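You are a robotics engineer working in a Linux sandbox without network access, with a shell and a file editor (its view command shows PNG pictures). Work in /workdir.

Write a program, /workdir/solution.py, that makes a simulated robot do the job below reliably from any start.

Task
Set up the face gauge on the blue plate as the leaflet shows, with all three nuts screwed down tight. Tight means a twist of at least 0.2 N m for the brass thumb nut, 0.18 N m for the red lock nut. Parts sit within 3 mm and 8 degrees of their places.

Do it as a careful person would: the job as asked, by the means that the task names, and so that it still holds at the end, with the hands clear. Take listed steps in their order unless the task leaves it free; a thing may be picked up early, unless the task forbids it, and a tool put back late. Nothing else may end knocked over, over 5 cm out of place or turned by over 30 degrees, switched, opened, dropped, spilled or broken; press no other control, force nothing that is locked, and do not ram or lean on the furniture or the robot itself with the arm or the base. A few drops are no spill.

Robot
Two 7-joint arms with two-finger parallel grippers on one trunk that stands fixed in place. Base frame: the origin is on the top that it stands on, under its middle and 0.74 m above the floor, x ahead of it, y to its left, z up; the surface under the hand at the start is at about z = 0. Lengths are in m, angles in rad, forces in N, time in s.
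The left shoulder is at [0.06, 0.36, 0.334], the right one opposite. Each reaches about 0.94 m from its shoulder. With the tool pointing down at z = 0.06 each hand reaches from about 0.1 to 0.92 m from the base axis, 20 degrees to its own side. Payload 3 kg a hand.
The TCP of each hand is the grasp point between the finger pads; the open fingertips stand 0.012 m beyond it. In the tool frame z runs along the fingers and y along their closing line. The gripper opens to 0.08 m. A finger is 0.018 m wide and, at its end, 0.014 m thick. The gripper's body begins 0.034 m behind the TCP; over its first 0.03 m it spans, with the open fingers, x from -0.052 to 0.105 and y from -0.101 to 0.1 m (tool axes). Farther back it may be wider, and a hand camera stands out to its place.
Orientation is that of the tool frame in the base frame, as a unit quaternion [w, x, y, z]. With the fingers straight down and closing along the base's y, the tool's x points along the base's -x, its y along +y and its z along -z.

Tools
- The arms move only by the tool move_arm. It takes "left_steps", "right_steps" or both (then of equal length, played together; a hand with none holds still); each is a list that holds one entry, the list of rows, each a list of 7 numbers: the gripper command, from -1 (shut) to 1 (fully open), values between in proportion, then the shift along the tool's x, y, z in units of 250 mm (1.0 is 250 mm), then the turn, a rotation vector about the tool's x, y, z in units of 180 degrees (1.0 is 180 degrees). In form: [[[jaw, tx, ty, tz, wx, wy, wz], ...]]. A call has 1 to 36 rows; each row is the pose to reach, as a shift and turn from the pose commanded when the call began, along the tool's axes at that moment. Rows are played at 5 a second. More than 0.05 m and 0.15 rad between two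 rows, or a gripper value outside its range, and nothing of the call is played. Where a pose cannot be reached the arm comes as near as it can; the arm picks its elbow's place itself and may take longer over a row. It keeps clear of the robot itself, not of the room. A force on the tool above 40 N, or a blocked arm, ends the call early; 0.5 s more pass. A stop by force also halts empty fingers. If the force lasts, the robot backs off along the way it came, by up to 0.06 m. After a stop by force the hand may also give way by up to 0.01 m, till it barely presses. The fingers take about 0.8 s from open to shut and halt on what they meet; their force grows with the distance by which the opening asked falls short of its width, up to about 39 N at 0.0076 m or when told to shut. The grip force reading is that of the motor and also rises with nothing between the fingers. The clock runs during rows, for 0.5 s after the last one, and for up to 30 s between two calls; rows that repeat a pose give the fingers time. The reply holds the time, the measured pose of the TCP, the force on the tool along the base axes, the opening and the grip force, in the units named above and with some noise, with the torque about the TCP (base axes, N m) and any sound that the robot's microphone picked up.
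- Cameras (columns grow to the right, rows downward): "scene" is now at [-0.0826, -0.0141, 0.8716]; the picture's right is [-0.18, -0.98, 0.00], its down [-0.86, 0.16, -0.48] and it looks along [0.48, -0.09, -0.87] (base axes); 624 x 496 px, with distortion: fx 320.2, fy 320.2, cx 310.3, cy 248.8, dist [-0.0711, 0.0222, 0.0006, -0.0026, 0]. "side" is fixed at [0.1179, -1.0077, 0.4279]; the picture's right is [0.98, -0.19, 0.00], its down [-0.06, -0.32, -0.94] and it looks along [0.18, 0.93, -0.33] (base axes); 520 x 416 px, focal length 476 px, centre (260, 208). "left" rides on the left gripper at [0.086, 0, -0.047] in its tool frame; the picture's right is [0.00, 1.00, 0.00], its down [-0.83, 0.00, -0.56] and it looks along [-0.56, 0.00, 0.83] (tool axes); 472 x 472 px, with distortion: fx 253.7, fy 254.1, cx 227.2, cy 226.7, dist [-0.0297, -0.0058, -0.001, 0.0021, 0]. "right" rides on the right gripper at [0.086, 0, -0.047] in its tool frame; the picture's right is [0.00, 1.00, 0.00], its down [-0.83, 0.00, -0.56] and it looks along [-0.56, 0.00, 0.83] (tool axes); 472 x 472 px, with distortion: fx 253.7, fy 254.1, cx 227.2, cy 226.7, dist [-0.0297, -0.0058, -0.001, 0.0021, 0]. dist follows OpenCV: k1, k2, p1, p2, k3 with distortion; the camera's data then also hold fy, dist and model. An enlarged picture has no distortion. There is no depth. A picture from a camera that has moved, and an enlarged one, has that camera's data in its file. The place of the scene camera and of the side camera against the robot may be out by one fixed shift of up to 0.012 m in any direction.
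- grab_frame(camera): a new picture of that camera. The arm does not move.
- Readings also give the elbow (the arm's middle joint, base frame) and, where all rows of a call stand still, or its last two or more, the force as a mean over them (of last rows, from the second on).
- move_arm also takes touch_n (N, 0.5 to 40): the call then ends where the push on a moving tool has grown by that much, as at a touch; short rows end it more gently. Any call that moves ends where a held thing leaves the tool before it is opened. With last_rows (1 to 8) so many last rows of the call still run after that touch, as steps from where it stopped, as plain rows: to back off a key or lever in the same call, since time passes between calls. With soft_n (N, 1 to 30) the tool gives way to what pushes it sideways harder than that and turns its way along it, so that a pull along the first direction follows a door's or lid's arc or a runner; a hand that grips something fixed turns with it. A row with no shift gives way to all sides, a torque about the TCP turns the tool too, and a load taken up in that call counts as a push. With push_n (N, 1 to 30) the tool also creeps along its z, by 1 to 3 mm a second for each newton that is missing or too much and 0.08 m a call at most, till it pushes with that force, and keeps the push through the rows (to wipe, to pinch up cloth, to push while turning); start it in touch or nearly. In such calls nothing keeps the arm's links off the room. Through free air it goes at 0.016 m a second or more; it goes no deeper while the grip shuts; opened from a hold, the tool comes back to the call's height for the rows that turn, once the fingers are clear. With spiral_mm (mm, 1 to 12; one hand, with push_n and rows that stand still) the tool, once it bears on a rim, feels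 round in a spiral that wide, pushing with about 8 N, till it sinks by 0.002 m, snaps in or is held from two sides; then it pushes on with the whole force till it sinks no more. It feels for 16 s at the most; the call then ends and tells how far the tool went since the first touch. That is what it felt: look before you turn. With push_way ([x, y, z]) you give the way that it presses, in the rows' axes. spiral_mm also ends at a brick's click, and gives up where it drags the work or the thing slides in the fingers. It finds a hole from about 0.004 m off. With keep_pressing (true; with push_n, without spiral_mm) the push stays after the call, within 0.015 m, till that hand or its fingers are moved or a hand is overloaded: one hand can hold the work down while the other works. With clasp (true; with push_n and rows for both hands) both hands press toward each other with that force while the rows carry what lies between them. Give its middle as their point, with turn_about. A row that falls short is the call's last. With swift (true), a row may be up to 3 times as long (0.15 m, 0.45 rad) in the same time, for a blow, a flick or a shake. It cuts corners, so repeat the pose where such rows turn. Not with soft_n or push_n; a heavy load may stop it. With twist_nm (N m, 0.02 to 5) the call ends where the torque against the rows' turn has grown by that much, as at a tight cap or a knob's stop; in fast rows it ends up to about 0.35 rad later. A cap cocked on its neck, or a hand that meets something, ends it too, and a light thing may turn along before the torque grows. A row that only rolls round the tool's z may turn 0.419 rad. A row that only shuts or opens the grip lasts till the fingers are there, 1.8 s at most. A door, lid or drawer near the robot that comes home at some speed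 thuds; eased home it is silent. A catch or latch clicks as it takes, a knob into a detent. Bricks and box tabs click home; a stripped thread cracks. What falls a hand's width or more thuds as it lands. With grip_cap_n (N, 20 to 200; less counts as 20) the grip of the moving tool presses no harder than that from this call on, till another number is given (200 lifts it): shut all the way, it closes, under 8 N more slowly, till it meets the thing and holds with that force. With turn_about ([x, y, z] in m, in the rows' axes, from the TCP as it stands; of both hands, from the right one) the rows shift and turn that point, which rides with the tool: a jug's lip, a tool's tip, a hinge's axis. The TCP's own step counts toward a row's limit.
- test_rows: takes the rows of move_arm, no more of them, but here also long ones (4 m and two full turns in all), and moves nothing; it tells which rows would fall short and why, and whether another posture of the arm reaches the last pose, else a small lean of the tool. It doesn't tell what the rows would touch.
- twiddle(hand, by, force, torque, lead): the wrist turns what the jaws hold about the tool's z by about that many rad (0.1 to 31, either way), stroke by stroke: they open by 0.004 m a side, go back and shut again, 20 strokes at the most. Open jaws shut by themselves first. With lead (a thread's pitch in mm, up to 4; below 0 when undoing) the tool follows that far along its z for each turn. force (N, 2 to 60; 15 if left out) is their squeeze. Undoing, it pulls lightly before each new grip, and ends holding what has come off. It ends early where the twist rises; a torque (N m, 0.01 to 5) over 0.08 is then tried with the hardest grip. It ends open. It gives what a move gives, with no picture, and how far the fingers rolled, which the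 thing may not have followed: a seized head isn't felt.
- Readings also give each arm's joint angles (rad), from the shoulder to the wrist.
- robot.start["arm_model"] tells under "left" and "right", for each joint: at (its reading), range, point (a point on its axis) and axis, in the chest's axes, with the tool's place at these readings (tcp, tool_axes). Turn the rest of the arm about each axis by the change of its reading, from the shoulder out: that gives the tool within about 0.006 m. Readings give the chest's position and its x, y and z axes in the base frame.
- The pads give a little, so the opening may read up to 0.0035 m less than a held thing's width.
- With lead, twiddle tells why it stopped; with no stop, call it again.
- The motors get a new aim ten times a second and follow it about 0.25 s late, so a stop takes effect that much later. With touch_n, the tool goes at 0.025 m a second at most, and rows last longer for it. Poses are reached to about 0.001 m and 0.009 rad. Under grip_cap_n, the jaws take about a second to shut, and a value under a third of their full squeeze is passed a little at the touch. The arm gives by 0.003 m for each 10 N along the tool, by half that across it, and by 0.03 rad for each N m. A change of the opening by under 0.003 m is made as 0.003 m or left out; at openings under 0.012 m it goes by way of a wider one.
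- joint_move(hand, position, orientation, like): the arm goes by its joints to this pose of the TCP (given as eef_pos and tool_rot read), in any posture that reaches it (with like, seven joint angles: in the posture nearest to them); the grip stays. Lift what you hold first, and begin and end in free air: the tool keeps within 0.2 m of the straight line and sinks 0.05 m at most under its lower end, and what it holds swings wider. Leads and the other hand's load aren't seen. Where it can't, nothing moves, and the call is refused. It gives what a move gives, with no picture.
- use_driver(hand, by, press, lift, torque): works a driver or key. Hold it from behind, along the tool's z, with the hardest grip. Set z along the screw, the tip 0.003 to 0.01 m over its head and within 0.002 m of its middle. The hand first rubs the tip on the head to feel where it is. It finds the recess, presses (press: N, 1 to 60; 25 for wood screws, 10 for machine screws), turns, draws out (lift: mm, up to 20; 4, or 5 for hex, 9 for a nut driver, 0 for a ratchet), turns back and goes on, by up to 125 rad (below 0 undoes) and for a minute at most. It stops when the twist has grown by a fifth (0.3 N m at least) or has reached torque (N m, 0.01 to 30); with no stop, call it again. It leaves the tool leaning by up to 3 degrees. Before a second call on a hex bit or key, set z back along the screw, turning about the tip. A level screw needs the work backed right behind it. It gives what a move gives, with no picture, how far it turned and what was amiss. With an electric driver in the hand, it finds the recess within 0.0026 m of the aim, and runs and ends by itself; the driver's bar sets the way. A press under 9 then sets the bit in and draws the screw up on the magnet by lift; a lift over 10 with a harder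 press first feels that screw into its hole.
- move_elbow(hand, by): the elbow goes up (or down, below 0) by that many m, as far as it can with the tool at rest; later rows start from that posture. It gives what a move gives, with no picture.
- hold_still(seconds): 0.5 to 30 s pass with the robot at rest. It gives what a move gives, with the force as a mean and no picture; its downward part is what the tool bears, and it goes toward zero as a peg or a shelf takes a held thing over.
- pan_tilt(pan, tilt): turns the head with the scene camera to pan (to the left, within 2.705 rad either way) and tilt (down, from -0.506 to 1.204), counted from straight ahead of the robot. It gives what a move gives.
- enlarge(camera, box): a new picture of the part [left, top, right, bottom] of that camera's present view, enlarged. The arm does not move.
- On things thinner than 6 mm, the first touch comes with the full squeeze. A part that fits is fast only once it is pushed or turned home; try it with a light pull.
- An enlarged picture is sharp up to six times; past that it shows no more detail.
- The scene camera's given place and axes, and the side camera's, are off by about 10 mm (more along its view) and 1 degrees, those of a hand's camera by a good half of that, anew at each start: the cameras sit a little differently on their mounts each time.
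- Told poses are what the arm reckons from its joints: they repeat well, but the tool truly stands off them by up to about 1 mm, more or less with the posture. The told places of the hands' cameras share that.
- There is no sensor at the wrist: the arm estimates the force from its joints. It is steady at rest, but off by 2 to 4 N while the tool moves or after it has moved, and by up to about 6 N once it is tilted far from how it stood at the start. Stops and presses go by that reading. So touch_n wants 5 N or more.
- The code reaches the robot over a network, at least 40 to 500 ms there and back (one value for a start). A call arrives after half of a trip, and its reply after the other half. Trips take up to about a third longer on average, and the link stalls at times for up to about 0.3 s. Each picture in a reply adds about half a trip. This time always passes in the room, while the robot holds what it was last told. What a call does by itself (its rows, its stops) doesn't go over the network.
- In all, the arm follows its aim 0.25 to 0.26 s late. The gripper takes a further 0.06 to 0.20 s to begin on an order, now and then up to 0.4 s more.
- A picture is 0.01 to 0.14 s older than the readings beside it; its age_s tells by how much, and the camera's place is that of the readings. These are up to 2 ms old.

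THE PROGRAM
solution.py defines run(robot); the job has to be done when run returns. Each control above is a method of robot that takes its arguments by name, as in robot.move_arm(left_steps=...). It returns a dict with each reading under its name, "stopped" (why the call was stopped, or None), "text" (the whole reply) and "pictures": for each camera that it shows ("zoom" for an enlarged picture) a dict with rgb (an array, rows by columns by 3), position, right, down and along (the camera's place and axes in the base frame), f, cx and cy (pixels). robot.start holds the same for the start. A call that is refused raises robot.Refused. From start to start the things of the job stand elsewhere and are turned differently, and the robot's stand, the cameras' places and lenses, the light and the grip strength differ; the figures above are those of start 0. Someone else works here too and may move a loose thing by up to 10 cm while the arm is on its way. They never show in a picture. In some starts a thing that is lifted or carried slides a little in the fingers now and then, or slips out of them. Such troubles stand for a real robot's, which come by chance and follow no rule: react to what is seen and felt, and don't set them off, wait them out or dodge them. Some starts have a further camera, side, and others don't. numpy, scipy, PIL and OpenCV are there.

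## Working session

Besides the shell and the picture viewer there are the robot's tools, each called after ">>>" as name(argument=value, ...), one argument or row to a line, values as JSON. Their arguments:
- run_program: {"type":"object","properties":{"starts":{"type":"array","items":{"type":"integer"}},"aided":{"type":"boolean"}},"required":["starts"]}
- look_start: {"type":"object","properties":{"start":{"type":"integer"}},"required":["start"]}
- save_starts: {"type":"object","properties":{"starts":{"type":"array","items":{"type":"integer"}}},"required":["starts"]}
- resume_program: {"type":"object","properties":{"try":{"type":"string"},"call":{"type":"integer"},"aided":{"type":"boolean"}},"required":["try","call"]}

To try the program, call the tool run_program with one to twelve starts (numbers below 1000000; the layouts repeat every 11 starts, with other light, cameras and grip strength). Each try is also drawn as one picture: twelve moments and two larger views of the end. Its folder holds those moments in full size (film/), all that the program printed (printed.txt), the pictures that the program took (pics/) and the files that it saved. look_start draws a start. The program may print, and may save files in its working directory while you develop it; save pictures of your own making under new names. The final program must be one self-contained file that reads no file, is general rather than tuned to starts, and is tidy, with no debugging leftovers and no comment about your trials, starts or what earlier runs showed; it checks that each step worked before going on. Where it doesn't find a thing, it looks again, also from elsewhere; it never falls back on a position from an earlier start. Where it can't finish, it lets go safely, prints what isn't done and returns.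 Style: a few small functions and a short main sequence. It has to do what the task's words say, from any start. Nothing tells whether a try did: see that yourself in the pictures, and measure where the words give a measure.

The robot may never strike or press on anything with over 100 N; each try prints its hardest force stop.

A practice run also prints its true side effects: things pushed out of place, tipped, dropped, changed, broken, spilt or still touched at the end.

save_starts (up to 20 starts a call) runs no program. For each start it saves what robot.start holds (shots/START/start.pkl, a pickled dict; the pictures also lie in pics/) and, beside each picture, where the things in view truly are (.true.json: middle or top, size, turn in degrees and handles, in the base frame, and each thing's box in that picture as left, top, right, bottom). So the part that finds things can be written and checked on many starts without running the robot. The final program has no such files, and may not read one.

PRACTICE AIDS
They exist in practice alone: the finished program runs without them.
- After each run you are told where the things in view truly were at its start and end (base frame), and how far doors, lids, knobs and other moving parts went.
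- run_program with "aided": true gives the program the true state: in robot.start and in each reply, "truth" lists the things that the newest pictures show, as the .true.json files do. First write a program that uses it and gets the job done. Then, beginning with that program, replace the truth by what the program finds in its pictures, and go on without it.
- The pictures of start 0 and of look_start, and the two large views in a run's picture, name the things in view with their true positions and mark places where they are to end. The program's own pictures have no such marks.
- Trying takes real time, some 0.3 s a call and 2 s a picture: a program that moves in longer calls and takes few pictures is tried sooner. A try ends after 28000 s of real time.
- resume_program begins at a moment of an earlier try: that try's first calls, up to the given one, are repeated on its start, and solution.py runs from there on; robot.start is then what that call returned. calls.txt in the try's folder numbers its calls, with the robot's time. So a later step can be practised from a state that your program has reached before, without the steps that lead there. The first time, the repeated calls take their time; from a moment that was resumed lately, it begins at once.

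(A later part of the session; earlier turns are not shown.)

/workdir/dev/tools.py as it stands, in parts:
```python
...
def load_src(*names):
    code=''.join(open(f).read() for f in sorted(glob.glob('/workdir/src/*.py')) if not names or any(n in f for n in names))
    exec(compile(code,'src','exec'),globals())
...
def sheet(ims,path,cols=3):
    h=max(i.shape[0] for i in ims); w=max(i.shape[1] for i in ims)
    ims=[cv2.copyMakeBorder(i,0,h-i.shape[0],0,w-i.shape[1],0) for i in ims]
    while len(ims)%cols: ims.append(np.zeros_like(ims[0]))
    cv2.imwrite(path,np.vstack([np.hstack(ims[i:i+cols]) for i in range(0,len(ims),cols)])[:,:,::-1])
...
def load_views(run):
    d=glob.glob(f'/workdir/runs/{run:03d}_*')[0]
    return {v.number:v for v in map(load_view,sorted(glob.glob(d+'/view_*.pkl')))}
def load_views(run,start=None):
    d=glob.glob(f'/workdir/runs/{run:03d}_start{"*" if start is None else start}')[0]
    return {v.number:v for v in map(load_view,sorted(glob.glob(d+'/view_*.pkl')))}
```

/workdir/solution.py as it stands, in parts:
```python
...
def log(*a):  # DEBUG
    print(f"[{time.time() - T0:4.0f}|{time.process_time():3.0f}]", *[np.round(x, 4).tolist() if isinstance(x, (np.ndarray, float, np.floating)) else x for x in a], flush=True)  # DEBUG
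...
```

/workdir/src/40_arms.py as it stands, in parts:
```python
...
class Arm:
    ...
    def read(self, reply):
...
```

View /workdir/view/a.png

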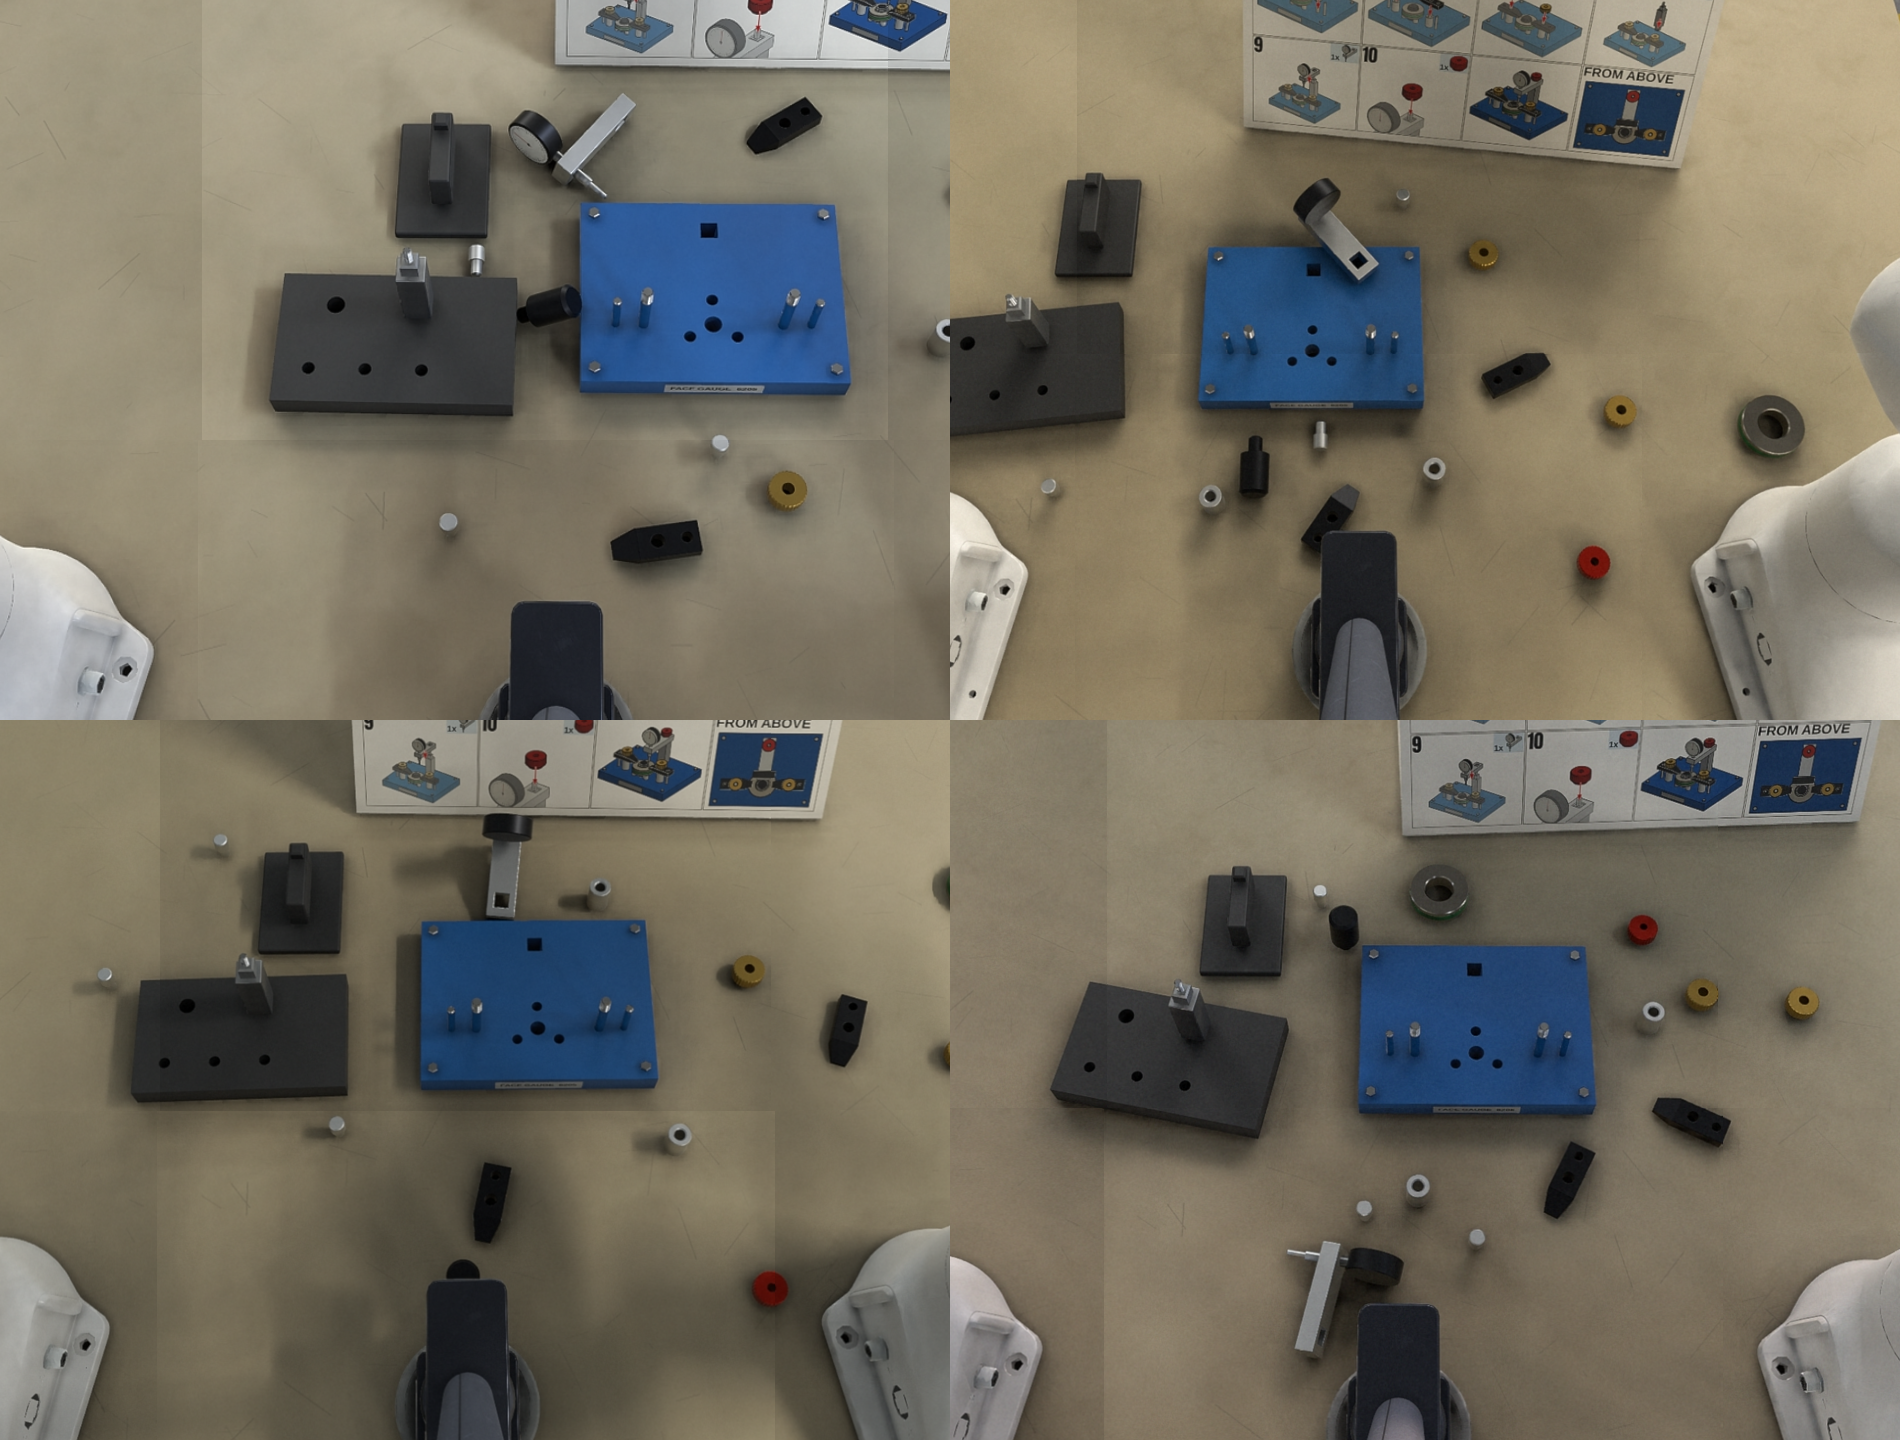

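View /workdir/view/b.png

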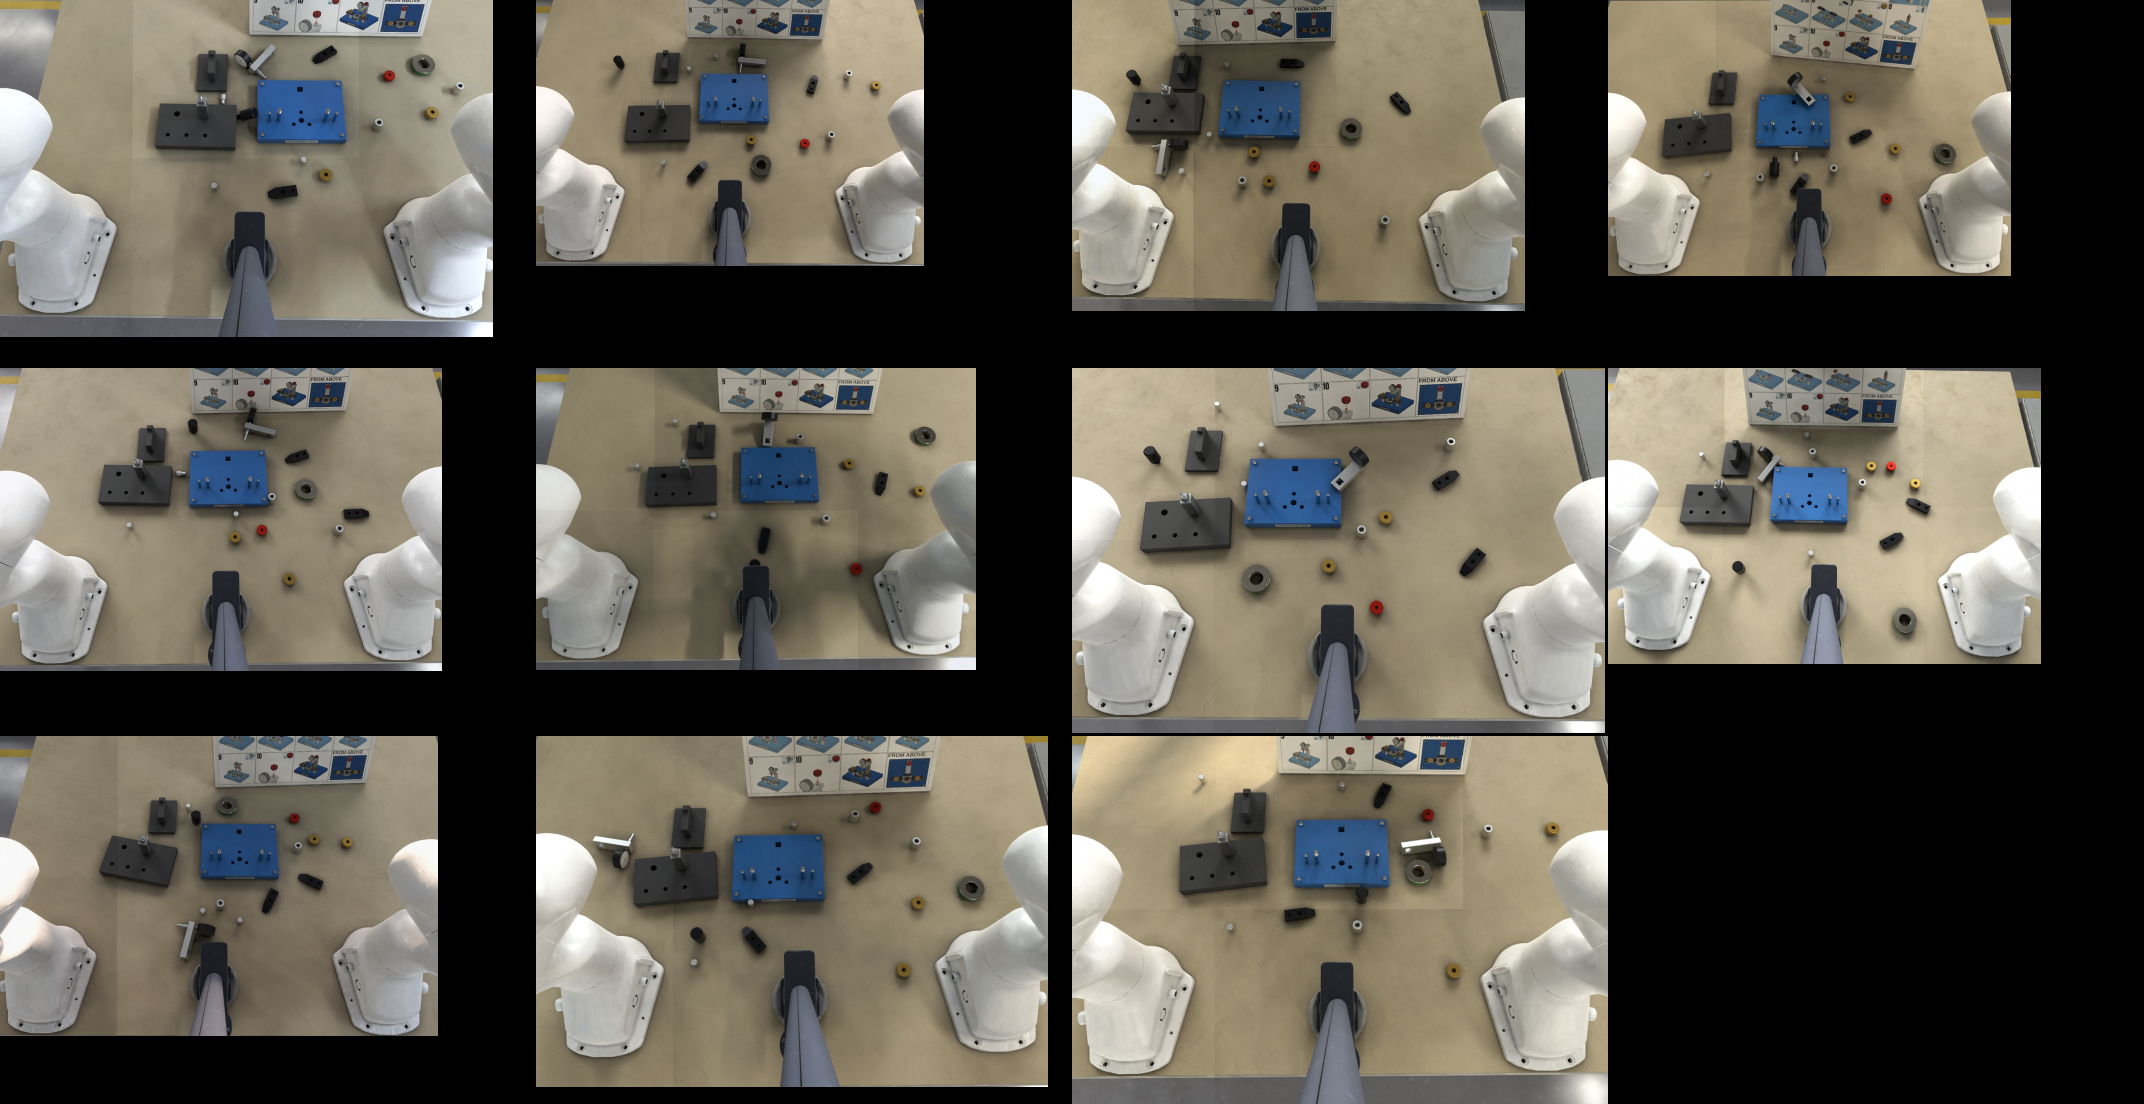

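```bash
cd /workdir && cat > dev/t10.py <<'E'
exec(open('/workdir/dev/tools.py').read()); load_src()
def ramp(x,a,b): return np.clip((x-a)/(b-a),0,1)
def paints(rgb):
    red, green, blue = np.moveaxis(np.log(cv2.GaussianBlur(rgb.astype(np.float32), (0, 0), 1.0) + 8), -1, 0)
    warmth, light = red - blue, (red + green + blue) / 3
    table = (warmth > 0.12) & (warmth < 0.7) & (light > 4)
    print(np.median(warmth[table]).round(2),np.exp(np.median(light[table])).round(),table.mean().round(2))
    warmth, light = warmth / np.median(warmth[table]), light - np.median(light[table])
    return warmth,light,red-green
ims=[]
for n in (110,113,115,117,118,120):
    v=load_views(9,n)[1]; w,l,g=paints(v.rgb)
    im=np.dstack([ramp(w,0.65,0.3)*ramp(l,-0.5,-0.25),ramp(l,-0.5,-0.9),ramp(w,1.6,2.4)])
    h,wd=im.shape[:2]; im=cv2.resize((im*255).astype(np.uint8)[:int(h*.85),int(wd*.08):],(950,600),interpolation=cv2.INTER_AREA); ims.append(im)
sheet(ims,'view/a.png',2)
E
python dev/t10.py
```

```text
0.21 139.0 0.58
0.33 133.0 0.71
0.27 115.0 0.62
0.23 183.0 0.62
0.24 121.0 0.64
0.31 143.0 0.63
```

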